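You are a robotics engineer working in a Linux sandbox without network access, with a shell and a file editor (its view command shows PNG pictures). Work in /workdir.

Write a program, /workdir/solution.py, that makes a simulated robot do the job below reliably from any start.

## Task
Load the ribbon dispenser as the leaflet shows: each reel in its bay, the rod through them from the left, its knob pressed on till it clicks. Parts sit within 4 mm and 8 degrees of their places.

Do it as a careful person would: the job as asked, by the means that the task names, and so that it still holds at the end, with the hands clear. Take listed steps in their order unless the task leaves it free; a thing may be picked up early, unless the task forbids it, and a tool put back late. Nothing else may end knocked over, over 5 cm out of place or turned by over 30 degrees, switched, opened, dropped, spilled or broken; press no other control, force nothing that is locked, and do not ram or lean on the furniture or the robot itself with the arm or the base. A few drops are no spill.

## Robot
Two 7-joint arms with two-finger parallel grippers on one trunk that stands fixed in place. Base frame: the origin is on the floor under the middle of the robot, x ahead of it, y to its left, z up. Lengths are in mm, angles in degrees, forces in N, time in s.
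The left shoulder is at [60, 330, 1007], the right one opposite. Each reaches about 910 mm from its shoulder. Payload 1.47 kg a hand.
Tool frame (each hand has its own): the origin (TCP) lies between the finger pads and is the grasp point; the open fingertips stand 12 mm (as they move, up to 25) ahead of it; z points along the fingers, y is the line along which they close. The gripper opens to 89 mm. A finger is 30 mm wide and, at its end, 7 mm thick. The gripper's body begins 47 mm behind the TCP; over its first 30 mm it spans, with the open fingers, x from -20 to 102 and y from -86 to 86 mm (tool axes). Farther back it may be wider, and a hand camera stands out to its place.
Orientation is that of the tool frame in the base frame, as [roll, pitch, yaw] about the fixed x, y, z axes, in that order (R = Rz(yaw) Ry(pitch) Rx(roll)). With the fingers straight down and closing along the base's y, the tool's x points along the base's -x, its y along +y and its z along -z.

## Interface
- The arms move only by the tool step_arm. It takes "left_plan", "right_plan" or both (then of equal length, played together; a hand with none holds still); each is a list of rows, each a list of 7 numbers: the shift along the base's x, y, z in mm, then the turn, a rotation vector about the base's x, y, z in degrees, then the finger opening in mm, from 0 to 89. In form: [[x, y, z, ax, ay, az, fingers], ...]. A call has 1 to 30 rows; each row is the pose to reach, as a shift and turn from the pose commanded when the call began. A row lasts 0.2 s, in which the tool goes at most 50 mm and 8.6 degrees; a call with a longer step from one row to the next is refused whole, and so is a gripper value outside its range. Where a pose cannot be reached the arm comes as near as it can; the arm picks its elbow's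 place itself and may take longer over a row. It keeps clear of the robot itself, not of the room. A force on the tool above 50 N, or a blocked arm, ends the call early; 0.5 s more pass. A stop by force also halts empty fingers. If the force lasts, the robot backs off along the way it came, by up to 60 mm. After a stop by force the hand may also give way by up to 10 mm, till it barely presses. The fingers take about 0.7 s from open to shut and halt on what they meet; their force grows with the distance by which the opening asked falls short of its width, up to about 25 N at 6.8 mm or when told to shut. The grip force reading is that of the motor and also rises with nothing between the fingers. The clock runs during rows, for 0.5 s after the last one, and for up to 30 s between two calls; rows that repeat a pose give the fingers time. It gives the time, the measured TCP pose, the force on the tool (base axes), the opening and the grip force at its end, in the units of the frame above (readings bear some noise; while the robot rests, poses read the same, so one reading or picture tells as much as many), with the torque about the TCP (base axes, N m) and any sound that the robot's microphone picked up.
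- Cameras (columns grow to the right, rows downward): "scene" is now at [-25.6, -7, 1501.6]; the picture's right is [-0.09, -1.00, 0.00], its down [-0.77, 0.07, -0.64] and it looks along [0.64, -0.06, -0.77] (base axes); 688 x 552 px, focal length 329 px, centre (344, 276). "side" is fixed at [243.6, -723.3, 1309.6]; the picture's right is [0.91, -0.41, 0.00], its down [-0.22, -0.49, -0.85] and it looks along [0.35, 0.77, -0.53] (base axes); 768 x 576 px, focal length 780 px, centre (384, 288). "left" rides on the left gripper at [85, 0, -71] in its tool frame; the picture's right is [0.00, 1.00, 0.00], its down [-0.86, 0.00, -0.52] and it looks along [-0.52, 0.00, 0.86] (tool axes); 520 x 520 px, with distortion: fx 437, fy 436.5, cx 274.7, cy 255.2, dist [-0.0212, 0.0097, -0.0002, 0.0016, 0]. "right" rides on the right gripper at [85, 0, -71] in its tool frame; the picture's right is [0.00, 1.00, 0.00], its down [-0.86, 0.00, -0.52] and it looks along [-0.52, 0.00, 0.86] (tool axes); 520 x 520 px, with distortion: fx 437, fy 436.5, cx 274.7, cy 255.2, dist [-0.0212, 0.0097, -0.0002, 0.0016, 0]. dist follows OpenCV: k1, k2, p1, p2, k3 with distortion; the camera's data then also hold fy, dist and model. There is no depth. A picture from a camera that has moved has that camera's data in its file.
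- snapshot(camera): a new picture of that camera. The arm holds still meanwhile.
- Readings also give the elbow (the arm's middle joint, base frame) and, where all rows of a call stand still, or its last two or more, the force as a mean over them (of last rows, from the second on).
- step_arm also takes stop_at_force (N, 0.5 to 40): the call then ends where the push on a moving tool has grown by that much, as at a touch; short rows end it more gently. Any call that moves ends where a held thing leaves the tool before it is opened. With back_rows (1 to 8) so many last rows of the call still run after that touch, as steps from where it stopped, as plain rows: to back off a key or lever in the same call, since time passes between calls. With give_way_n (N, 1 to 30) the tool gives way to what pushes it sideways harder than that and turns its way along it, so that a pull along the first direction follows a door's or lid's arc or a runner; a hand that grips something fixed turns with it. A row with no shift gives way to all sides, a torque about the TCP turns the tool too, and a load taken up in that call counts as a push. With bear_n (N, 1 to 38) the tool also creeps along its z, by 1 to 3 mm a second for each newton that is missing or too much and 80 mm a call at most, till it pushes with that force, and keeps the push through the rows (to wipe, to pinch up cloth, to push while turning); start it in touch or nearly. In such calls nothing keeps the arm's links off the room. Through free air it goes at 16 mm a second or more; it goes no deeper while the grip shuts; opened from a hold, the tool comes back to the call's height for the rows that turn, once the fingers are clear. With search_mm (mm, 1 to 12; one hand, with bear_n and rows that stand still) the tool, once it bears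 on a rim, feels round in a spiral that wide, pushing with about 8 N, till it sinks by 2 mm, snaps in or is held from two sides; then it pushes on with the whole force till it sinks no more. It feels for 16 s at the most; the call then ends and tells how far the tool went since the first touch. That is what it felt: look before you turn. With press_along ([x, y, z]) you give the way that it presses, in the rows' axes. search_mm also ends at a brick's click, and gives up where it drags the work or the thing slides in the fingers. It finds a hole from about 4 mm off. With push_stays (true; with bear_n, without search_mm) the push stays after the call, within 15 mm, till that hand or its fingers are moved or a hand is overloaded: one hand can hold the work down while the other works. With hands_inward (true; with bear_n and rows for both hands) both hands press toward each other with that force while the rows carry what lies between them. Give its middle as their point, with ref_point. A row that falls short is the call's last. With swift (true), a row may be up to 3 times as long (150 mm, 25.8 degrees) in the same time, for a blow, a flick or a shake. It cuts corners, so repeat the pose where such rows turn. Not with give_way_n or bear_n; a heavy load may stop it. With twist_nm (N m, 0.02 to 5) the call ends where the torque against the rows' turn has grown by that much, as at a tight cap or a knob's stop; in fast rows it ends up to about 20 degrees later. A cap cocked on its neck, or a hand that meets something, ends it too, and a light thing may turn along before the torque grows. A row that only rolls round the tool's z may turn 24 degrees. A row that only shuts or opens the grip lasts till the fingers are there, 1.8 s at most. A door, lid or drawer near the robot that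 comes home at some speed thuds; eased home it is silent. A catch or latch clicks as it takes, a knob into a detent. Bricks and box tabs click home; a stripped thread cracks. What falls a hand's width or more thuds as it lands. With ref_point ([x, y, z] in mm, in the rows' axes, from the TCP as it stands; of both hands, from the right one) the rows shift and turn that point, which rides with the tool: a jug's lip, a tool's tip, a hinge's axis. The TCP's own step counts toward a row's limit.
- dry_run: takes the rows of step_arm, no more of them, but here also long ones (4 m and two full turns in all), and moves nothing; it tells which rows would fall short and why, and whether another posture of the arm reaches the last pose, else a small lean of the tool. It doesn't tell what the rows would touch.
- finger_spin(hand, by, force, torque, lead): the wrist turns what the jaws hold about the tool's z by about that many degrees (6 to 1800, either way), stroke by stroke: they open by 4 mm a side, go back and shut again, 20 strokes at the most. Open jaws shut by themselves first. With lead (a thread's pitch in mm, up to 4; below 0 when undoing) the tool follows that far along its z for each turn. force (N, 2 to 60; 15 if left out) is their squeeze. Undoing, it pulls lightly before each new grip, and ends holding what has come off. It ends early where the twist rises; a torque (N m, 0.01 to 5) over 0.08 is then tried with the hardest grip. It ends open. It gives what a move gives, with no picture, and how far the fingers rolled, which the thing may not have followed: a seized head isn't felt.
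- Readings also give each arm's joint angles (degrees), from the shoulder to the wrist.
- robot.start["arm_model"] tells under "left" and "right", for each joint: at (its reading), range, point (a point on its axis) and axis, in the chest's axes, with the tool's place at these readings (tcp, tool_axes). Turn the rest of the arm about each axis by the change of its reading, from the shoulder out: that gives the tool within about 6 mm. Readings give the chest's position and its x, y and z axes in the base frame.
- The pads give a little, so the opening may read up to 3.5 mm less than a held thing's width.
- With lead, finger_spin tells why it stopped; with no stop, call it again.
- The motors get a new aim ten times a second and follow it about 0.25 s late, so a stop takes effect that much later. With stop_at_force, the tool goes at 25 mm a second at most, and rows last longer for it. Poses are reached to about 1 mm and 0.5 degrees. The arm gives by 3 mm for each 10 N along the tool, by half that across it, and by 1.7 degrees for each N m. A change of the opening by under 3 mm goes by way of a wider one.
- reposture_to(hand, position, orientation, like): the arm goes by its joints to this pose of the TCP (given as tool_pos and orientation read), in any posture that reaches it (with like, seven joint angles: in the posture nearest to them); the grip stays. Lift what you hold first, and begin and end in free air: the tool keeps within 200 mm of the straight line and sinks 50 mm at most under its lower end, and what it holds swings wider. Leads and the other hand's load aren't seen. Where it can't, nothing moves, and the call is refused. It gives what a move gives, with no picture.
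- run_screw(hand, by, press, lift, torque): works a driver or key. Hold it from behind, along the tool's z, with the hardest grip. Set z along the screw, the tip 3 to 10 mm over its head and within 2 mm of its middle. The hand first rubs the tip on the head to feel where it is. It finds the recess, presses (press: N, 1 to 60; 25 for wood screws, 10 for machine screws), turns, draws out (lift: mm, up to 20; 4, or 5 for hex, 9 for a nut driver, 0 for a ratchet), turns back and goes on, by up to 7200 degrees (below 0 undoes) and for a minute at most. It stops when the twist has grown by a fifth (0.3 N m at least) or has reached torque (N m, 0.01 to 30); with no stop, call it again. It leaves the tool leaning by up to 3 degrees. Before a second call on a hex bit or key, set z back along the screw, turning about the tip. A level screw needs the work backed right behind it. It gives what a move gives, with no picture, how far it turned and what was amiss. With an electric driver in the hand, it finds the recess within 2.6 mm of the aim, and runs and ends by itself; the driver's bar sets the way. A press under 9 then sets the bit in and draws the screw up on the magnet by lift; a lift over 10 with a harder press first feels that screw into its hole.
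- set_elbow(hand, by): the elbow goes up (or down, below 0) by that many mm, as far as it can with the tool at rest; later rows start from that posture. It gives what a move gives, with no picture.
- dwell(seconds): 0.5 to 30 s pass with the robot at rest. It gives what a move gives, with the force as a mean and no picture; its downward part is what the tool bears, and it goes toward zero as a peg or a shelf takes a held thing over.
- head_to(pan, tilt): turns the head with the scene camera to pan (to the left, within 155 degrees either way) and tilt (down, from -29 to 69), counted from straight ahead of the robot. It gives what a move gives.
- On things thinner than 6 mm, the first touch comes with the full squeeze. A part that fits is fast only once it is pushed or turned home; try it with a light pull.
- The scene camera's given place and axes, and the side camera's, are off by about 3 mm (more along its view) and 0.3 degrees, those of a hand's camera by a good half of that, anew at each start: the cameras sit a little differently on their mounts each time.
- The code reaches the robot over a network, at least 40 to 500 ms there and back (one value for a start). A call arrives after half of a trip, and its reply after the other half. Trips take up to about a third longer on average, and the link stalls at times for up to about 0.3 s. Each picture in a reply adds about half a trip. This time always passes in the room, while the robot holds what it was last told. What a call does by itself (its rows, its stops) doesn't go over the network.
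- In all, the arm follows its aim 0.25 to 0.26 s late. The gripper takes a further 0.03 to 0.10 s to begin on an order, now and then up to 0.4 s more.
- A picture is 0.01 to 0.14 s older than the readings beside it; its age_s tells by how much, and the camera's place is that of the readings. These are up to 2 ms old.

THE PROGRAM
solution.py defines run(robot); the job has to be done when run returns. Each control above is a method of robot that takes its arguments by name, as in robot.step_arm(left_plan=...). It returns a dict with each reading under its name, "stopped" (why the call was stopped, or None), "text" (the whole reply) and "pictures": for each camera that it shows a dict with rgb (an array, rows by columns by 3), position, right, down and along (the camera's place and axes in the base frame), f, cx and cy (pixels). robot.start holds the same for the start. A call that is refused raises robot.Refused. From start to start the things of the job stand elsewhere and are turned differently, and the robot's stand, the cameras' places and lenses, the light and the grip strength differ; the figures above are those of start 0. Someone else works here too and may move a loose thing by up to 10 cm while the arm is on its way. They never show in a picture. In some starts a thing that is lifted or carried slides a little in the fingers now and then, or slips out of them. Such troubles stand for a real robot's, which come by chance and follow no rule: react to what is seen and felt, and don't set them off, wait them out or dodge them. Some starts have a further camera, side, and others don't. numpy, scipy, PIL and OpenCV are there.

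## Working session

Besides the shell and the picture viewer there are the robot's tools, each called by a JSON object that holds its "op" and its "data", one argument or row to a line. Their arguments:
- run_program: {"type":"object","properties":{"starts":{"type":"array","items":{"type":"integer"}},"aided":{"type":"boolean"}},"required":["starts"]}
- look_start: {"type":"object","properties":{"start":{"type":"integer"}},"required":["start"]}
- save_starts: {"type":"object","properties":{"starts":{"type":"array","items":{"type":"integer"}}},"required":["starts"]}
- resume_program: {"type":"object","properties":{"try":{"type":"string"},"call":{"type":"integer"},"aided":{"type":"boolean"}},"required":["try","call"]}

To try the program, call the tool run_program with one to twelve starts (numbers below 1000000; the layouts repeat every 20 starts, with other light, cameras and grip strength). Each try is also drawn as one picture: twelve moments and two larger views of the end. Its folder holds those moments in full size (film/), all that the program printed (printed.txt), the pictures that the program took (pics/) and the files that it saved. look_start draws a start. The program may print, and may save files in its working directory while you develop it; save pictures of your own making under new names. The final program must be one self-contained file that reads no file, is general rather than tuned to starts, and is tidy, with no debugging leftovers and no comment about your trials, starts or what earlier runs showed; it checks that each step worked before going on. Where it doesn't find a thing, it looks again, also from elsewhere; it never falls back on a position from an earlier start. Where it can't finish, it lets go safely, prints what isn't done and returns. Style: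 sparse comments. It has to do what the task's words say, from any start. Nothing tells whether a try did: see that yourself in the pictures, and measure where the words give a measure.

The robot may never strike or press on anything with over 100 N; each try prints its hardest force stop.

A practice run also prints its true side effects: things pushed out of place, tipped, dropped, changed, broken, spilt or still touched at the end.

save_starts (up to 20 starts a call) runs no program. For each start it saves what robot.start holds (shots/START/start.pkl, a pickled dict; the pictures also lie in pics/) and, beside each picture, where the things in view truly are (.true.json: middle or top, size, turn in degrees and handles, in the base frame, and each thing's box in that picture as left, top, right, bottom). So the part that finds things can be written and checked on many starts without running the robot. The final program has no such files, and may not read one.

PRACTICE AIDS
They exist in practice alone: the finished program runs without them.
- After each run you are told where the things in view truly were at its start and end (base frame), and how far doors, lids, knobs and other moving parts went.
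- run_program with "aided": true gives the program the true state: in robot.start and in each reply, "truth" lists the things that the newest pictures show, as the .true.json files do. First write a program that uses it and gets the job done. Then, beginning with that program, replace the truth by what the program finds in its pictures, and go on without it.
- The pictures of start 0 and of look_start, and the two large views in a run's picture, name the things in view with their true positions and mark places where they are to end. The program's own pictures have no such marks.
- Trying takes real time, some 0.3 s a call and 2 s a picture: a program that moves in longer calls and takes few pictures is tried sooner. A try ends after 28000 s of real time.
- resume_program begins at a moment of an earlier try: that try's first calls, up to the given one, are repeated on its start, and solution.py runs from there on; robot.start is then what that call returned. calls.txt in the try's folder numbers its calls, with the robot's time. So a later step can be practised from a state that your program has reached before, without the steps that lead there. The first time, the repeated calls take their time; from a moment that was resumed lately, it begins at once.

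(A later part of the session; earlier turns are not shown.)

```bash
cd /workdir; cat dev/p2_see.py
```

```text
from p1_geom import *  #IMPORT


class Camera:
    """How a camera is off its given place; while that is not yet measured, it is rough."""

    def __init__(self, rough=False):
        self.error, self.rough = Pose(), rough


class View:
    """One picture, with the means to find and measure bodies in it."""

    def __init__(self, picture, camera, given, bodies, hands):
        self.camera, self.given, self.bodies, self.hands = camera, given, bodies, hands
        self.f = np.array([picture['f'], picture.get('fy', picture['f'])], float)
        self.c = np.array([picture['cx'], picture['cy']], float)
        rgb = np.asarray(picture['rgb'], np.float32)
        self.extent = np.array(rgb.shape[1::-1])
        if 'dist' in picture:
            K = np.r_[np.c_[np.diag(self.f), self.c], [Z]]
            maps = cv2.initUndistortRectifyMap(K, np.array(picture['dist'], float), None, K,
                                               rgb.shape[1::-1], cv2.CV_32FC1)
            rgb = cv2.remap(rgb, *maps, cv2.INTER_CUBIC, borderMode=cv2.BORDER_REPLICATE).clip(0, 255)
        self.rgb = rgb  #DEV
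        self.light = cv2.GaussianBlur((rgb / 255) ** 2.2, (0, 0), 0.7)
        log = np.log(cv2.GaussianBlur(rgb, (0, 0), 0.9) + 10)
        self.chroma, self.bright = log[..., ::2] - log[..., 1:2], log.mean(2)
        self.colours = {}

    @property
    def pose(self):
        return self.given @ self.camera.error

    def project(self, points):
        q = self.pose.inv() @ points
        return q[..., :2] / np.maximum(q[..., 2:], 1) * self.f + self.c

    def cast(self, pixel, z):
        pose = self.pose
        ray = pose.R @ np.r_[(pixel - self.c) / self.f, 1]
        return pose.p + ray * (z - pose.p[2]) / min(ray[2], -0.05)

    def scale(self, point):
        return self.f[0] / max((self.pose.inv() @ point)[2], 50)

    def sample(self, image, uv):
        u, v = np.clip(np.round(uv), 0, self.extent - 1).astype(int).T
        return image[v, u]

    def shows(self, points, *but):
        eye, uv = self.pose.p, self.project(points)
        seen = ((uv > 5) & (uv < self.extent - 6)).all(1)
        covers = [(b.shape, b.pose, -0.25) for b in self.bodies if b.local and b not in but]
        for shape, pose, grow in covers + [(shape, pose, 1.5) for shape, pose in self.hands]:
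            back = pose.inv()
            seen[seen] = ~shape.hides(back @ eye, back @ points[seen], grow)
        return seen

    def outline(self, body, pose, alone=False):
        """The body's edge points that should show, their pixels and their normals in the picture."""
        eye = pose.inv() @ self.pose.p
        points, tangents = body.shape.edges(eye)
        seen = ~body.shape.hides(eye, points)
        if not alone:
            seen[seen] = self.shows(pose @ points[seen], body)
        points, ahead = pose @ points[seen], pose @ (points + 0.1 * tangents)[seen]
        uv = self.project(points)
        return points, uv, unit(self.project(ahead) - uv)[:, ::-1] * (-1, 1)

    def edges(self, uv, normal, reach):
        """How far along each normal the four clearest edges lie, and how clear they are."""
        offsets = np.arange(-reach - 1.5, reach + 1.6, 0.5)
        profile = 0
        for aside in (-1.5, 0, 1.5):
            at = (uv + aside * normal[:, ::-1] * (-1, 1))[:, None] + offsets[:, None] * normal[:, None]
            at = at.astype(np.float32)
            profile += cv2.remap(self.light, at[..., 0], at[..., 1], cv2.INTER_CUBIC,
                                 borderMode=cv2.BORDER_REPLICATE)
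        slope = size(profile[:, 2:] - profile[:, :-2])
        before, here, after = slope[:, :-2], slope[:, 1:-1], slope[:, 2:]
        contrast = here / (size(profile[:, 2:-2]) + 0.1)
        clear = np.where((here >= before) & (here > after), contrast / (contrast + 0.08), 0)
        exact = offsets[2:-2] + 0.25 * np.clip((before - after) / (before - 2 * here + after - 1e-9), -1, 1)
        best = np.argsort(-clear, 1)[:, :4]
        return np.take_along_axis(exact, best, 1), np.take_along_axis(clear, best, 1)

    def colour(self, tint):
        """How like a tint each pixel is: log red/green, log blue/green, and the spread of both."""
        if tint not in self.colours:
            like = np.clip(2 - size((self.chroma - tint[:2]) / tint[2:]), 0, 1)
            if size(tint[:2]) < 0.2:
                like *= np.clip((self.bright - np.percentile(self.bright, 80) + 0.9) * 2, 0, 1)
            self.colours[tint] = like.astype(np.float32)
        return self.colours[tint]

    def table(self, near):
        """The pixels that have the colour of the table top round a point."""
        cells = lattice(*[np.arange(-120, 121, 6)] * 2, [0]) + (*near[:2], TABLE)
        chroma = self.sample(self.chroma, self.project(cells[self.shows(cells)]))
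        if len(chroma) < 50:
            raise Trouble('the table does not show')
        greenest = chroma[chroma[:, 0] <= np.percentile(chroma[:, 0], 40)]
        return size((self.chroma - np.median(greenest, 0)) / (0.08, 0.12)) < 1

    def vacancy(self, target):
        """A test for points near target: do they keep clear of all that shows and has no model?"""
        table = self.table(target.pose.p)
        known = [b for b in self.bodies if b is target or b.local and (b.level or b.carrier)]

        def bare(points):
            uv = self.project(points)
            free = self.sample(table, uv) | ((uv < 0) | (uv > self.extent)).any(1)
            for shape, pose in [(b.shape, b.pose) for b in known] + self.hands:
                free[~free] = shape.hides(pose.inv() @ self.pose.p, pose.inv() @ points[~free], 3)
            return free

        def vacant(points):
            points = points[points[:, 2] < TABLE + 68]
            for share in (0, 0.5, 1):
                points = points[~bare(points - share * np.outer(points[:, 2] - TABLE, Z))]
            return len(points) < 3
        return vacant

    def match(self, body):
        """From 0 to 1: how well the picture bears out the body's pose."""
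        _, uv, normal = self.outline(body, body.pose)
        skin, moat = (self.sample(self.colour(body.tint), self.project(points[self.shows(points, body)]))
                      for points in (body.pose @ body.shape.skin, body.pose @ body.shape.moat))
        if len(uv) < 15:
            return 0.0
        offset, clear = self.edges(uv, normal, 2)
        tinted = min(1, 0.3 + 1.4 * (skin.sum() + 0.5) / (len(skin) + 1))
        apart = 1 - 0.5 * moat.sum() / (len(moat) + 1)
        return (clear * np.exp(-0.5 * offset ** 2)).max(1).mean() * tinted * apart

    def spots(self, body, near, within, most):
        """Places on the table where there is a patch of the body's colour and size."""
        family = [b for b in self.bodies if body in (b, b.carrier)]
        like, r = np.max([self.colour(b.tint) for b in family], 0), body.radius * self.scale(near)
        patch = cv2.GaussianBlur(like, (0, 0), 0.6 * r) - cv2.GaussianBlur(like, (0, 0), 1.5 * r)
        peaks = (patch > 0.06) & (patch >= cv2.dilate(patch, np.ones((int(r) * 2 + 1,) * 2)))
        v, u = np.nonzero(peaks)
        places = [self.cast(np.array([u[i], v[i]]), TABLE + body.middle) for i in np.argsort(-patch[v, u])]
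        places = [p for p in places if size((p - near)[:2]) < within]
        return [p for p in places if self.shows(p[None] + 8 * Z, *family)[0]][:most]

    def evidence(self, body, blur):
        """Maps of edges in eight directions, and one of the body's colour."""
        feature = np.dstack([self.bright, 1.5 * self.chroma]).astype(np.float32)
        gx, gy = (cv2.Sobel(feature, cv2.CV_32F, *d) / 8 for d in ((1, 0), (0, 1)))
        along = [size(gx * np.cos(t) + gy * np.sin(t)) for t in np.arange(8) * np.pi / 8]
        maps, kernel = [], np.ones((int(blur) * 2 + 1,) * 2)
        for i in range(8):
            edge = np.maximum(along[i] - along[i - 4], 0).astype(np.float32)
            maps.append(cv2.GaussianBlur(cv2.dilate(edge / (edge + 0.03), kernel), (0, 0), blur))
        return np.array(maps + [self.colour(body.tint)])

    def guesses(self, body, maps, spot, lies, span, step):
        """The best place round a spot for each way the body may lie."""
        camera, found = self.pose, []
        square = lattice(*[np.arange(-span, span + 0.1, step)] * 2, [0])
        for R, heights in lies:
            rise = body.middle if isinstance(body, Stand) else 0
            centres = [self.cast(self.project(spot), TABLE + h + rise) - rise * Z for h in heights]
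            places = np.vstack([square + c for c in centres])
            pose = Pose(np.mean(centres, 0), R)
            points, _, normal = self.outline(body, pose, alone=True)
            skip = len(points) // 100 + 1
            kind = np.round(np.arctan2(normal[::skip, 1], normal[::skip, 0]) * 8 / np.pi).astype(int) % 8
            n, m = len(kind), len(body.shape.skin)
            spokes = (np.r_[points[::skip], pose @ body.shape.skin] - pose.p) @ camera.R
            q = (camera.inv() @ places).astype(np.float32)[:, None] + spokes.astype(np.float32)
            u, v = (np.clip(q[..., i] / q[..., 2] * self.f[i] + self.c[i] + 0.5, 0, self.extent[i] - 1).astype(int)
                    for i in (0, 1))
            score = maps[np.r_[kind, [8] * m], v, u] @ np.r_[[1 / n] * n, [0.4 / m] * m]
            found.append((score.max(), Pose(places[score.argmax()], R)))
        return found

    def choose(self, body, guesses, reach, needed):
        before, best = body.local, (needed, None)
        for _, pose in sorted(guesses, key=lambda guess: -guess[0])[:6]:
            body.pose = pose
            fit([body], [self], (reach + 3, 4, 2))
            best = max(best, (self.match(body), body.local), key=lambda pair: pair[0])
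        body.local = best[1] or before
        self.best = best[0]  #DEV
        return best[1] is not None

    def find(self, body, near, within, needed):
        step = 4.0 if body.level else 2.5
        blur = max(1.0, 0.5 * step * self.scale(near))
        maps, guesses = self.evidence(body, blur), []
        for spot in self.spots(body, near, within, 6 if isinstance(body, Rod) else 2):
            guesses += self.guesses(body, maps, spot, body.lies(), 0.7 * body.radius, step)
        return self.choose(body, guesses, max(3, 2 * blur), needed)

    def find_near(self, body, rotations):
        middle = body.pose.p
        lies = [(R, middle[2] - TABLE + np.array([-5, 0, 5])) for R in rotations]
        guesses = self.guesses(body, self.evidence(body, 3), middle, lies, 16, 2)
        return self.choose(body, guesses, 6, body.sure)

    def hole(self, knob):
        """Above 0 if the end of the knob that faces the camera is the one with the hole."""
        eye = knob.pose.inv() @ self.pose.p
        inner, outer = (self.sample(self.bright, self.project(knob.pose @ knob.shape.ring(12 * np.sign(eye[0]), r)[0]))
                        for r in (2.5, 6.6))
        return np.median(outer) - np.median(inner) - 0.15

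    def find_leaflet(self, leaflet, near):
        lies = [(turn(yaw * Z), [0.0]) for yaw in range(-105, -74, 3)]
        guesses = self.guesses(leaflet, self.evidence(leaflet, 1.5), near, lies, 220, 6)
        return self.choose(leaflet, guesses, 3, 0.4)


def best_step(J, offsets, clear, prior, moved, reach):
    """Of many starting points, the step that lays the most model edges on picture edges."""
    n, k = J.shape
    outer = (J[:, :, None] * J[:, None]).reshape(n, -1)
    scatter = np.linalg.cholesky(np.linalg.inv(J.T @ J * k / n / (reach / 2) ** 2 + 4 * np.diag(prior)))
    steps = np.random.default_rng(0).normal(size=(60 if reach > 2 else 1, k)) @ scatter.T
    steps[0] = 0
    for width in np.geomspace(max(0.8, reach / 3), 0.7, 7):
        miss = (offsets - (steps @ J.T)[..., None]).astype(np.float32)
        like = clear * np.exp(-0.5 * (miss / np.float32(width)) ** 2)
        pick = like.argmax(2)[..., None]
        miss, weight = (np.take_along_axis(a, pick, 2)[..., 0] for a in (miss, like))
        stiffness = (weight @ outer).reshape(-1, k, k) + np.diag(prior)
        steps += np.linalg.solve(stiffness, ((weight * miss) @ J - prior * (moved + steps))[..., None])[..., 0]
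    return steps[(weight.sum(1) - (moved + steps) ** 2 @ prior).argmax()]


def fit(bodies, views, reaches=(5, 3, 2), camera=None):
    """Moves the bodies, and the camera on its mount if one is given, till model and picture edges agree."""
    n = 6 * len(bodies)
    rough = not camera and any(view.camera.rough for view in views)
    slack = [(20, 20, 4 if rough else 0.001, 0.001, 0.001, 20) if b.level else (10, 10, 10, 8, 8, 8) for b in bodies]
    for body in bodies:
        if body.level:
            body.drop()
    prior = 1 / np.r_[np.ravel(slack), [2.5] * 3 + [0.2] * 3 if camera else []] ** 2
    for reach in reaches:
        found = []
        for view, (i, body) in itertools.product(views, enumerate(bodies)):
            points, uv, normal = view.outline(body, body.pose)
            if len(uv):
                q, lean = view.pose.inv() @ points, normal * view.f
                pull = np.c_[lean, -(lean * q[:, :2]).sum(1) / q[:, 2]] / q[:, 2:]
                outer = pull @ view.pose.R.T
                J = np.zeros((len(uv), len(prior)))
                J[:, 6 * i:6 * i + 6] = np.c_[outer, np.radians(np.cross(points - body.pose.p, outer))]
                if view.camera is camera:
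                    J[:, n:] = -np.c_[pull, np.radians(np.cross(q, pull))]
                found.append((J, *view.edges(uv, normal, reach)))
        if not found:
            return
        moved = np.r_[np.zeros(n), Pose().step_to(camera.error) if camera else []]
        step = best_step(*map(np.vstack, zip(*found)), prior, moved, reach)
        for body, pose in [(b, b.pose.nudged(step[6 * i:6 * i + 6])) for i, b in enumerate(bodies)]:
            body.pose = pose
        if camera:
            camera.error = camera.error @ Pose().nudged(step[n:])


def fingertip(gap):
    return np.interp(gap, (0, 22, 54, 62, 75, 89), (24.5, 25, 22.2, 21, 17.5, 12))


def hand_boxes(gap):
    """The gripper as boxes in the tool frame; the first two are the ends of the fingers."""
    tip, y = fingertip(gap), gap / 2
    boxes = [(-15, 15, y, y + 7, tip - 22, tip), (-15, 15, y, y + 17, tip - 45, tip - 16),
             (-20, 20, y, y + 42, -80, tip - 45)]
    boxes = [(x0, x1, side * y0, side * y1, z0, z1) for x0, x1, y0, y1, z0, z1 in boxes for side in (1, -1)]
    return boxes + [(-40, 40, -50, 50, -110, -60), (-50, 50, -50, 50, -300, -100),
                    (-78, -40, -30, 30, -155, -95), (50, 102, -16, 16, -100, -55)]


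def hand_shape(gap, parts):
    shape = Shape()
    for box in hand_boxes(gap)[:parts]:
        shape.box(*box, edges=False)
    return shape


@functools.lru_cache(None)
def hand_points(gap):
    return np.vstack([lattice(*[np.linspace(a, b, int(abs(b - a) / (6 if i < 2 else 20)) + 2)
                                for a, b in np.reshape(box, (3, 2))]) for i, box in enumerate(hand_boxes(gap))])


def make_parts():  #DEV
    return [Stand(), Reel('red reel', 18, -34.6, (1.0, 0.07, 0.25, 0.12)), Reel('pink reel', 34, -4.0, (0.43, 0.11, 0.11, 0.09)), Reel('purple reel', 26, 30.6, (0.28, 0.44, 0.11, 0.14)), Rod(), Knob(), Leaflet()]  #DEV
```

```bash
cd /workdir; cat dev/p3_arm.py; cat dev/p0_dev.py; cat dev/sum.py
```

```text
from p2_see import *  #IMPORT


def tool(yaw, tilt=0.0):
    """Fingers down with the camera toward yaw; tilt raises the camera's side."""
    return turn(yaw * Z) @ turn(-tilt * Y) @ np.diag([1.0, -1, -1])


def placing(grip, point, direction):
    """The tool pose that sets a part, held at grip, on point with its axis along direction."""
    side = np.sign(grip.axis[0])
    R = tool(heading(side * direction), heading(side * grip.axis[::2]))
    R = swing(R @ grip.axis, direction) @ R
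    return Pose(point - R @ grip.p, R)


def camera_pose(picture):
    axes = np.c_[picture['right'], picture['down'], picture['along']]
    return Pose(picture['position'], Rotation.from_matrix(axes).as_matrix())


class Link:
    """Calls the robot, keeps its latest readings and listens for a click."""

    def __init__(self, robot):
        self.robot, self.readings, self.clicked = robot, robot.start, False

    def __call__(self, control, **arguments):
        try:
            reply = getattr(self.robot, control)(**arguments)
        except self.robot.Refused as refusal:
            raise Trouble(f'{control} was refused: {refusal}')
        if control != 'snapshot':
            self.readings = reply
        self.clicked |= any(sound in str(reply.get('heard')) for sound in ('snap', 'click'))
        dev_call(control, arguments, reply)  #DEV
        return reply


class Arm:
    def __init__(self, link, name):
        self.link, self.name = link, name
        self.sense = 1 if name == 'right' else -1
        start = link.readings
        self.model = {key: np.array(value) for key, value in start['arm_model'][name].items()}
        self.chest = np.array(start['chest position'])
        self.shoulder = self.chest + self.model['point'][0]
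        self.rest = Pose((350, -430 * self.sense, TABLE + 290), tool(70 * self.sense))
        self.camera = Camera(rough=True)
        self.mount = self.pose.inv() @ camera_pose(link('snapshot', camera=name)['pictures'][name])
        self.aim, self.opening, self.load, self.width = self.pose, 89, None, 0

    def read(self, key):
        return np.array(self.link.readings[f'{self.name}_{key}'], float)

    @property
    def pose(self):
        return Pose(self.read('tool_pos'), Rotation.from_euler('xyz', self.read('orientation'), True).as_matrix())

    @property
    def gap(self):
        return float(self.read('finger_gap'))

    def forward(self, joints):
        model, link, points, axes = self.model, Pose(self.chest), [], []
        for axis, point, angle in zip(unit(model['axis']), model['point'], joints - model['at']):
            points.append(link @ point)
            axes.append(link.R @ axis)
            R = turn(axis * angle)
            link = link @ Pose(point - R @ point, R)
        return link @ Pose(model['tcp'], model['tool_axes'].T), np.array(points), np.array(axes)

    def posture(self, goal):
        """Joint angles for goal with the elbow up, or None."""
        bearing = heading(goal.p - self.shoulder)
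        joints = np.array([self.sense * bearing, 25, 0, 100, 0, 55, self.sense * wrap(bearing - goal.yaw)])
        for _ in range(25):
            pose, points, axes = self.forward(joints)
            miss = pose.step_to(goal) * np.repeat([1, 3.5], 3)
            if size(miss) < 1:
                joints[6] = wrap(joints[6])
                return joints
            J = np.c_[np.radians(np.cross(axes, pose.p - points)), 3.5 * axes].T
            J[:, 2] = 0
            change = np.linalg.solve(J.T @ J + 0.03 * np.eye(7), J.T @ miss)
            joints += change * min(1, 20 / np.abs(change).max())
        return None

    def reaches(self, goal, spare=1.0):
        wrist = goal @ (-150 * Z) - self.shoulder
        joints, (low, high) = self.posture(goal + 15 * spare * unit(wrist)), self.model['range'].T
        return joints is not None and np.minimum(joints - low, high - joints).min() > 18 * spare

    def spin(self, pose, wrist=0.0):
        """The tool's yaw, counted so that the last joint never has to pass its stop."""
        middle = heading(pose.p - self.shoulder) - self.sense * wrist
        return middle + wrap(heading(np.cross(Z, pose.R[:, 1])) - middle)

    def path(self, start, goal, speed=28.0):
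        first = self.spin(start, self.read('joint angles')[6] if start is self.aim else 0)
        spin = self.spin(goal) - first
        if size(goal.p - start.p) < 80 and abs(wrap(spin)) < 15:
            spin = wrap(spin)
        upright = turn(-first * Z) @ start.R
        lean = angles(turn(-(first + spin) * Z) @ goal.R @ upright.T)
        n = int(max(size(goal.p - start.p) / speed, (abs(spin) + size(lean)) / 5.3)) + 1
        t = np.arange(1, n + 1) / n
        return [Pose(start.p + (goal.p - start.p) * s, turn((first + spin * s) * Z) @ turn(lean * s) @ upright)
                for s in t - 0.09 * np.sin(2 * np.pi * t)]

    def play(self, poses, **stops):
        """Runs through poses; tells whether it got to their end."""
        while poses:
            part, poses = poses[:30], poses[30:]
            rows = [[*map(float, self.aim.step_to(pose)), self.opening] for pose in part]
            stopped = self.link('step_arm', **{f'{self.name}_plan': rows}, **stops)['stopped']
            miss = part[-1].step_to(self.pose)
            short = size(miss[:3]) > 12 or size(miss[3:]) > 4
            self.aim = self.pose if stopped or short else part[-1]
            if stopped or short:
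                if self.load:
                    self.link('dwell', seconds=0.5)
                    self.check_load()
                return False
        return True

    def move(self, *goals):
        poses = [self.aim]
        for goal in goals:
            if size(poses[-1].step_to(goal)) > 0.5:
                poses += self.path(poses[-1], goal, 22 if self.load else 28)
        if not self.play(poses[1:] + poses[-1:] * 2):
            raise Trouble(f'the {self.name} arm was stopped on its way')
        self.aim = self.aim.nudged(0.5 * self.aim.step_to(self.pose))
        self.check_load()

    def settle(self, goal, within, across=np.zeros(3)):
        """Corrects the pose; along the direction across it has to be three times as exact."""
        for _ in range(8):
            miss = self.pose.step_to(goal)
            if max(np.abs(miss[:3]).max(), 3 * abs(miss[:3] @ across), 1.6 * size(miss[3:])) < within:
                break
            if size(miss) > 6:
                self.move(goal)
            elif not self.play([self.aim.nudged(0.7 * miss)] * 2):
                raise Trouble(f'the {self.name} arm was stopped')

    def feel(self, shift, force=3.0, speed=2.0):
        """A straight move that ends at a touch; tells whether it went all the way."""
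        n = int(size(shift) / speed) + 1
        free = self.play([self.aim + shift * i / n for i in range(1, n + 1)], stop_at_force=force)
        self.check_load()
        return free

    def relax(self):
        """Takes back any push that the hand exerts."""
        self.play([self.pose] * 3)
        self.check_load()

    def fingers(self, opening):
        self.opening = opening
        if abs(self.gap - opening) > 2:
            self.play([self.aim] * 3)

    def take(self, body, width):
        self.fingers(0)
        if abs(self.gap - width) > 4:
            self.fingers(min(89, width + 22))
            raise Trouble(f'the fingers missed the {body.name}')
        body.ride(self)
        self.load, self.width = body, self.gap

    def release(self, carrier=None):
        body, self.load = self.load, None
        body.ride(carrier)
        self.fingers(min(89, int(self.width) + 20))

    def check_load(self):
        if self.load and self.gap < self.width - 8:
            body = self.load
            self.release()
            body.drop()
            raise Trouble(f'the {body.name} slipped out of the fingers')

    def straighten(self):
        """Takes the rest pose with the elbow up."""
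        orientation = Rotation.from_matrix(self.rest.R).as_euler('xyz', True)
        self.link('reposture_to', hand=self.name, position=self.rest.p.tolist(),
                  orientation=orientation.tolist(), like=self.posture(self.rest).tolist())
        self.aim = self.pose


import pickle, time, json
np.set_printoptions(suppress=True, linewidth=250, precision=2)
class DEV: log = open('log.txt', 'w'); n = 0; k = 0; truth = None; click = False; job = None; t0 = time.process_time(); stop = STOP_AT_TROUBLE
def dev_print(*a): print(*a, file=DEV.log, flush=True)
def dev_start(job): DEV.job = job
def dev_clicked(): return DEV.click
def dev_call(control, args, r):
    DEV.n += 1
    if r.get('truth'): DEV.truth = r['truth']
    extra = {k: v for k, v in r.items() if k in ('sound', 'sounds') or not (k.startswith(('left', 'right', 'chest', 'head')) or k in ('stopped', 'text', 'time_s', 'pictures', 'truth'))}
    if 'click' in r['text']: DEV.click = True
    if control == 'step_arm':
        for h in ('left', 'right'):
            if h + '_plan' in args:
                p = args[h + '_plan']
                dev_print(f"  {DEV.n} {r['time_s']} {h} n{len(p)}", np.array(p[-1]).round(1), args.get('stop_at_force', ''), '->', r[h + '_tool_pos'], 'F', r.get(h + '_mean force', r[h + '_ft_force']), 'gap', r[h + '_finger_gap'], 'J', np.round(r[h + '_joint angles']).astype(int)[[2, 3, 6]], r['stopped'] or '', extra or '')
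    elif control != 'dwell' or extra: dev_print(f"  {DEV.n} {r.get('time_s')} {control}", args.get('camera', ''), extra or '', f'cpu {time.process_time() - DEV.t0:.0f}')
    if control == 'dwell': DEV.read = {k: v for k, v in r.items() if k not in ('pictures', 'truth')}
    if control == 'snapshot' and hasattr(DEV, 'read'):
        DEV.read['F'] = 0
        json.dump({'read': DEV.read, 'truth': r.get('truth')}, open(f'read{DEV.n:03d}.json', 'w'), default=lambda a: np.asarray(a).tolist())
def dev_truth(b):
    for t in DEV.truth or []:
        n = t['name']
        if 'reel' in n: n = {18: 'red', 34: 'pink', 26: 'purple'}[t['size'][2]] + ' reel'
        if {'ribbon dispenser stand': 'stand', 'dispenser rod': 'rod', 'rod knob': 'knob'}.get(n, n) == b.name: return t['centre'], t['yaw'], t['tilt']
def dev_note(what, body, *views):
    P = body.pose
    dev_print(what, body.name, P.p, f'yaw {P.yaw:.2f} pitch {np.degrees(np.arcsin(P.axis[2])):.2f}', 'match', np.array([v.match(body) for v in views]), ('local', body.local.p, np.degrees(body.local.axis)) if body.carrier else '', dev_truth(body) or '')
    for v in views[:2]:
        im = cv2.resize(v.rgb.astype(np.uint8), None, fx=2, fy=2, interpolation=cv2.INTER_CUBIC)
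        for q in v.outline(body, P)[1]: cv2.circle(im, tuple(np.round(q * 2 + .5).astype(int).tolist()), 1, (0, 0, 255) if body.name in ('stand', 'leaflet', 'rod') else (255, 255, 0), -1)
        DEV.k += 1
        cv2.imwrite(f'o{DEV.n:03d}_{DEV.k:03d}_{what.split()[0]}_{body.name.split()[0]}.jpg', im[..., ::-1])
def dev_image(name, a): cv2.imwrite(f'o{DEV.n:03d}_{name}.png', cv2.resize(np.clip(a[::-1, ::-1] * 2 + 60 * (a[::-1, ::-1] > 0), 0, 255).astype(np.uint8), None, fx=3, fy=3, interpolation=cv2.INTER_NEAREST))
def dev_check(job, arm, *bodies):
    if not CHECKS: return
    v = job.snap(arm); old = [b.local for b in bodies]
    for b in bodies: fit([b], [v], (4, 3, 2)); dev_note('check', b, v)
    dev_print('rel', bodies[1].pose.inv() @ bodies[0].pose.p)
    for b, o in zip(bodies, old): b.local = o
def dev_trouble(t):
    dev_print('TROUBLE', t)
    if DEV.stop: raise SystemError(str(t))
def dev_end(job):
    for b in job.loaded(): dev_print('END', b.name, b.local.p)
import sys,glob,re,numpy as np,collections
for n in sys.argv[1:]:
  for d in sorted(glob.glob(f'/workdir/runs/{n}_*')):
    L=open(d+'/log.txt').read().splitlines()
    calls=[l for l in L if l.startswith('  ')]
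    t=[l.split()[1] for l in calls if l.split()[1]!='None'][-1]
    M=collections.defaultdict(list)
    for l in L:
        m=re.match(r'(\w+).*?(stand|red|pink|purple|rod|knob|leaflet)( reel)? \[.*?match \[([^\]]*)\]',l)
        if m: M[m[2]]+=list(map(float,m[4].split()))
    print(d.split('/')[-1],'t',t,'calls',calls[-1].split()[0],' '.join(f'{k}:{np.median(v):.2f}/{np.sort(v)[:2].round(2)}' for k,v in M.items()))
    last=''
    for l in L:
        if l.startswith('  '): last=l.split()[0]
        if l.startswith(('TROUBLE','pulled','slid','hole')) or 'heard' in l: print('    ',last,l[:60] if l.startswith('hole') else (l[:150] if 'heard' not in l else l[:30]+l[l.index("{'heard"):]))
    print('    likeliest',' '.join(l[10:] for l in L if l.startswith('likeliest')))
    print('    END',' '.join(re.sub(r'\s+',' ',l[4:]) for l in L if l.startswith('END')))
```

```bash
cd /workdir; sed -n 1,340p dev/p4_job.py
```

```text
from p3_arm import *  #IMPORT


class Workplace:
    """Looks for things, and moves the hands and what they hold among them."""

    def __init__(self, robot):
        self.link = Link(robot)
        self.arms = self.left, self.right = Arm(self.link, 'left'), Arm(self.link, 'right')
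        self.stand, self.rod, self.knob, self.leaflet = Stand(), Rod(), Knob(), Leaflet()
        self.reels = [Reel('red reel', 18, -34.6, (1.0, 0.07, 0.25, 0.12)),
                      Reel('pink reel', 34, -4.0, (0.43, 0.11, 0.11, 0.09)),
                      Reel('purple reel', 26, 30.6, (0.28, 0.44, 0.11, 0.14))]
        self.bodies = [self.stand, *self.reels, self.rod, self.knob, self.leaflet]
        self.middle, self.overview, self.tried = np.array([620, -50, TABLE + 25]), None, []

    def other(self, arm):
        return self.left if arm is self.right else self.right

    def nearest(self, point):
        """The arms, free ones first and then by their distance."""
        return sorted(self.arms, key=lambda arm: (bool(arm.load), size((arm.shoulder - point)[:2])))

    def loaded(self):
        return [body for body in self.bodies if body.carrier is self.stand]

    def on_axis(self, x, z=HOLE):
        return self.stand.pose @ (x, 0, z)

    def snap(self, arm=None):
        name = arm.name if arm else 'scene'
        self.link('dwell', seconds=0.5)
        picture = self.link('snapshot', camera=name)['pictures'][name]
        given = camera_pose(picture)
        if arm:
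            given.p = arm.pose @ arm.mount.p
            arm.check_load()
        hands = [(hand_shape(a.gap, 6 if a is arm else 10), a.pose) for a in self.arms]
        return View(picture, arm.camera if arm else Camera(), given, self.bodies, hands)

    def points(self, arm, pose, gap=None):
        points = hand_points(round(arm.gap) if gap is None else gap)
        return pose @ (np.r_[points, arm.load.local @ arm.load.shape.corners] if arm.load else points)

    def clear(self, points, margin, but=()):
        for body in self.bodies:
            if body.local and body not in but and not body.held:
                needed = max(margin, 15) if body is self.leaflet else margin
                near = body.pose.inv() @ points
                near = near[size(near) < size(body.shape.corners).max() + needed]
                if len(near) and body.shape.distance(near) < needed:
                    return False
        return points[:, 2].min() > TABLE + min(margin, 2)

    def apart(self, points, arm, pose):
        return hand_shape(arm.gap, 10).distance(pose.inv() @ points) > 35

    def raised(self, arm, pose):
        return pose + Z * max(0, TABLE + 95 - self.points(arm, pose)[:, 2].min())

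    def travel(self, arm, goal, alone=True):
        """Up over everything on the table, across and gently down."""
        if alone:
            self.park(self.other(arm))
        start, end = self.raised(arm, arm.aim), self.raised(arm, goal)
        for wary, shift in itertools.product((True, False), lattice([0, -60, -130], [0], [0, 40])):
            way = arm.path(start + shift, end + shift)[::2]
            if all(self.clear(self.points(arm, pose), 5) and (not wary or arm.reaches(pose, 0.1)) for pose in way):
                break
        else:
            raise Trouble(f'there is no free way for the {arm.name} hand')
        if end.p[2] < goal.p[2] + 12:
            return arm.move(start, start + shift, end + shift, end, goal)
        arm.move(start, start + shift, end + shift, end)
        if not arm.feel(goal.p - arm.aim.p, 6, 5):
            raise Trouble(f'the {arm.name} hand met something on its way down')

    def park(self, arm):
        if size(arm.pose.step_to(arm.rest)) > 15:
            self.travel(arm, arm.rest, alone=False)
            if abs(arm.read('joint angles')[2]) > 20 and not arm.load:
                arm.straighten()

    def look(self, arm, target, toward, distance=215, slope=58, beside=()):
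        """A picture of target, taken looking toward a heading or as near to it as the arm can."""
        self.unload(arm)
        choices = []
        for aside, steeper, yaw in lattice(range(-180, 180, 15), (-10, 0, 12), range(-100, 101, 50)):
            sight = turn((toward + aside) * Z) @ turn((slope + steeper) * Y) @ X
            R = tool(toward + aside + 180 + yaw)
            R = swing(R @ arm.mount.R[:, 2], sight) @ R
            cost = abs(aside) + abs(steeper) + between(R[:, 2], -Z)
            choices.append((cost, Pose(target - distance * sight - R @ arm.mount.p, R)))
        for _, pose in sorted(choices, key=lambda choice: choice[0]):
            points = self.points(arm, pose, 89)
            if (points[:, 2].min() > TABLE + 70 and self.clear(points, 15) and arm.reaches(pose)
                    and all(self.apart(points, self.other(arm), there) for there in beside)):
                arm.opening = 89
                self.travel(arm, pose, alone=not beside)
                return self.snap(arm)
        raise Trouble(f'the {arm.name} camera cannot get a view')

    def survey(self):
        for arm in self.arms:
            self.park(arm)
        self.overview = self.snap()

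    def hints(self, body):
        if body.local:
            yield body.pose.p[:2]
        for _ in range(2):
            self.survey()
            yield from (spot[:2] for spot in self.overview.spots(body, self.middle, 480, 2))
        yield from (self.middle + lattice([0], [150, -150, 0, 300, -300], [0]))[:, :2]

    def locate(self, body, hand=None, side=0):
        """Finds a body with a hand camera; gives the arm and its picture."""
        for n, hint in enumerate(self.hints(body), side):
            spot = np.r_[hint, TABLE + body.middle]
            for _ in range(2):
                arm = self.nearest(spot)[0]
                if hand and not hand.load and size((hand.shoulder - spot)[:2]) < 725:
                    arm = hand
                view = self.look(arm, spot, arm.sense * (-50, -130, 60)[n % 3], 230)
                if not self.search(body, view, spot):
                    break
                off, spot[:2] = size((body.pose.p - spot)[:2]), body.pose.p[:2]
                if off < 45:
                    return arm, view
        raise Trouble(f'the {body.name} was not found')

    def search(self, body, view, spot):
        there = self.track(body, view)
        moved = view.find(body, spot, 170, view.match(body) + 0.02 if there else body.sure)
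        if moved and body is self.stand:
            self.orient([view])
        if moved: dev_note('search', body, view)  #DEV
        return there or moved

    def likeliest(self, poses, views):
        """Of several poses of the stand, takes the one that suits it and its contents best."""
        stand, found = self.stand, []
        for stand.pose in poses:
            fit([stand], views)
            found.append((sum(view.match(b) for view in views for b in [stand, *self.loaded()]), stand.pose))
        stand.pose = max(found, key=lambda pair: pair[0])[1]
        dev_print('likeliest', np.array([m for m, _ in found]))  #DEV

    def orient(self, views):
        self.likeliest([self.stand.pose @ flat((0, 0, 0), yaw) for yaw in (0, 180)], views)

    def track(self, body, view, reach=8):
        """Refits a body near where it should be; tells whether it is there."""
        if not body.local:
            return False
        before = body.local
        fit([body], [view], (reach, 5, 2))
        dev_note('track', body, view)  #DEV
        if view.match(body) > body.sure:
            return True
        body.local = before
        return False

    def follow(self, body, view, within=10):
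        before = body.pose
        if not self.track(body, view, 14) or size(before.p - body.pose.p) > within:
            raise Trouble(f'the {body.name} is not where it was')

    def calibrate(self, arm):
        """Finds how the camera sits on the hand, from three views of the stand."""
        if not arm.camera.rough:
            return
        stand = self.stand
        seen, view = self.locate(stand, arm)
        views = [view] if seen is arm else []
        for toward in (-50, -150, 80)[len(views):]:
            views.append(self.look(arm, self.on_axis(0, 25), arm.sense * toward))
            self.follow(stand, views[-1], 12)
        fit([stand], views, (12, 6, 4, 2), arm.camera)
        arm.camera.rough = False
        self.orient(views)
        fit([stand], views, (4, 2), arm.camera)
        dev_note(f'calibrate {Pose().step_to(arm.camera.error)}', stand, *views)  #DEV
        if min(view.match(stand) for view in views) < stand.sure:
            arm.camera = Camera(rough=True)
            raise Trouble('the views of the stand disagree')

    def room(self, but=None):
        """Cells of the table, and how far each is from the table's edge and from anything on it."""
        self.survey()
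        view, step = self.overview, 4
        xs, ys = np.arange(330, 900, step), np.arange(-600, 500, step)
        cells = lattice(xs, ys, [TABLE])
        free = view.sample(view.table(self.stand.pose.p), view.project(cells))
        if but:
            back = but.pose.inv()
            free |= but.shape.hides(back @ view.pose.p, back @ cells, 12)
        free = cv2.medianBlur(free.reshape(len(xs), len(ys)).astype(np.uint8), 3)
        # The table's front face looks like 20 mm more of its top.
        free[5:] &= (np.cumsum(free, 0) > 5)[5:]
        room = step * cv2.distanceTransform(np.pad(free, 1), cv2.DIST_L2, 5)[1:-1, 1:-1]
        dev_image('room', room)  #DEV

        def at(points):
            index = ((points[..., :2] - (xs[0], ys[0])) / step).round().clip(0, np.array(room.shape) - 1).astype(int)
            return room[index[..., 0], index[..., 1]]

        if room.max() < 20:
            raise Trouble('no free part of the table shows')
        return cells[room.ravel() > 15], at

    def stretch(self, points):
        return np.max([size((points - arm.shoulder)[..., :2]) for arm in self.arms], 0)

    def grips(self, body):
        """Tool poses that close across a round part's diameter, the firmest first."""
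        pose, tip, choices = body.pose, fingertip(2 * body.radius), []
        line = np.linspace(*body.grip, 12)
        lying = abs(pose.axis[2]) < 0.85
        bottom = (pose @ body.shape.ring(0, body.radius)[0])[:, 2].min() - body.grip[1] * abs(pose.axis[2])
        floor = bottom + body.sunk if lying and bottom > TABLE + 5 else max(bottom, TABLE) + 2.5
        across, deep = lattice(np.arange(-18, 18.1, 1.5), np.arange(-3, 19, 1.0)).T
        for yaw, tilt in lattice((pose.yaw, pose.yaw + 180) if lying else range(0, 360, 30), range(-30, 61, 10)):
            R = tool(yaw, tilt)
            R = swing(R[:, 1], unit(R[:, 1] - pose.axis * (pose.axis @ R[:, 1]))) @ R
            x, _, z = pose.axis @ R
            covered = (np.clip((16 - np.abs(across[:, None] + x * line)) / 2, 0, 1)
                       * np.clip((deep[:, None] - z * line + 1) / 7, 0, 1)).mean(1)
            places = pose.p - np.c_[across, 0 * deep, tip - deep] @ R.T
            lowest = places[:, 2] + tip * R[2, 2] - 15 * abs(R[2, 0]) - (body.radius + 18) * abs(R[2, 1])
            worth = covered - 0.01 * np.abs(across) - 0.004 * abs(tilt - body.tilt) - 0.003 * np.abs(deep - 8)
            good = np.flatnonzero((lowest >= floor) & (covered > 0.25))
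            choices += [(worth[i], Pose(places[i], R)) for i in good]
        return [pose for _, pose in sorted(choices, key=lambda choice: -choice[0])]

    def fits(self, body, pose, margin):
        """Whether the hand has room there, both shut on the body and opened."""
        width = round(2 * body.radius)
        return all(self.clear(pose @ hand_points(gap), margin, [body]) for gap in (width, width + 22))

    def plan(self, arm, body, uses, suits):
        """A grip that suits, and is free here and at one of the tool poses that uses gives for it."""
        known = {}

        def reaches(pose):
            key = tuple(pose.R.round(1).ravel())
            if key not in known:
                known[key] = arm.reaches(pose, 0.8) and arm.reaches(self.raised(arm, pose), 0.4)
            return known[key]

        for pose in self.grips(body):
            if reaches(pose) and suits(pose) and self.fits(body, pose, 2):
                if any(reaches(use) and self.fits(body, use, 2) for use in uses(pose.inv() @ body.pose)):
                    return pose
        return None

    def pick(self, arm, body, view, uses):
        """Takes a part that view shows; tells whether there was a grip for it."""
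        opening, vacant = round(2 * body.radius) + 22, view.vacancy(body)
        cradled = abs(body.pose.axis[2]) < 0.12 and body.pose.p[2] > TABLE + body.radius + 5

        def promising(pose):
            if any(size(step[:3]) < 30 and size(step[3:]) < 25 for step in map(pose.step_to, self.tried)):
                return False
            return cradled and pose.R[2, 2] < -0.92 or all(
                vacant(pose @ (hand_points(opening) - back * Z)) for back in (0, 25, 48))

        pose = self.plan(arm, body, uses, promising)
        if pose is None:
            return False
        self.unload(arm)
        self.park(self.other(arm))
        self.tried.append(pose)
        arm.opening = opening
        self.travel(arm, pose @ Pose(-48 * Z))
        close = self.snap(arm)
        self.follow(body, close, 12)
        fit([body], [close, view], (5, 3, 2))
        if close.match(body) < body.sure:
            self.follow(body, close)
        dev_note('pick', body, close, view)  #DEV
        pose = self.plan(arm, body, uses, lambda other: size(self.tried[-1].step_to(other)[3:]) < 7)
        if pose is None:
            raise Trouble(f'the {body.name} cannot be gripped as planned')
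        arm.move(pose @ Pose(-32 * Z))
        if not arm.feel(pose.p - arm.pose.p, 4, 4):
            arm.move(pose @ Pose(-48 * Z))
            raise Trouble(f'the fingers met something at the {body.name}')
        arm.settle(pose, 1.0)
        arm.take(body, 2 * body.radius)
        self.tried.clear()
        body.local.p[1] = 0
        self.withdraw(arm)
        return True

    def threaded(self, body):
        """How far the rod is into the stand, or the knob on the rod's end."""
        x, y, z = self.stand.pose.inv() @ body.pose @ ((TIP if body is self.rod else 12) * X)
        depth = x + WALL if body is self.rod else TIP - SHOULDER - WALL - x
        return depth if size((y, z - HOLE)) < 8 and depth < TIP else -np.inf

    def withdraw(self, arm):
        """Raises the hand. A rod or knob is first drawn off; a knob that pulls the stand along is left on."""
        stand, knob = self.stand, self.knob
        while arm.load in (self.rod, knob) and self.threaded(arm.load) > -4:
            length = 9 if arm.load is knob else self.threaded(self.rod) + 10
            if not arm.feel(-length * arm.load.pose.axis, 10, 2):
                raise Trouble(f'the {arm.load.name} does not come free')
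            if arm.load is knob:
                view = self.snap(arm)
                self.measure_load(arm, view)
                self.likeliest([stand.pose, stand.pose + (knob.pose.p - stand.pose @ knob.place.p) * (X + Y)], [view])
                dev_print('pulled', stand.pose.inv() @ knob.pose.p, self.link.clicked)  #DEV
                if self.threaded(knob) > 12:
                    arm.release(stand)
        rise = self.raised(arm, arm.aim).p[2] - arm.aim.p[2]
        if rise > 1:
            arm.move(arm.aim + min(rise, 12) * Z, arm.aim + rise * Z)

    def measure_load(self, arm, view):
        """Finds how the held part sits in the fingers."""
        body = arm.load
        if not self.track(body, view, 14):
            pivot = body.pose.R.T @ arm.pose.R[:, 1]
            if not view.find_near(body, [body.pose.R @ turn(pivot * pitch) for pitch in range(-60, 61, 6)]):
                raise Trouble(f'the {body.name} does not show in the fingers')
            dev_note('slid', body, view)  #DEV

    def free_spot(self):
        cells, room = self.room()
        worth = 4 * np.minimum(room(cells), 60) - np.maximum(self.stretch(cells) - 630, 0) * 2
        worth -= 0.1 * np.abs(cells[:, 1] - self.stand.pose.p[1])
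        return cells[worth.argmax()]

    def on_side(self, body, spot, grip):
        yaws = (90, 60, 120, 0, 180, -90) if body is self.knob else (-90, 90, 0, 180)
        return [placing(grip, spot + (body.radius + 0.5) * Z, turn(yaw * Z) @ X) for yaw in yaws]

    def on_end(self, body, spot, grip):
        turns = [swing(R @ grip.axis, np.sign(R[2] @ grip.axis) * Z) @ R for R in map(tool, (0, 90, -90))]
```

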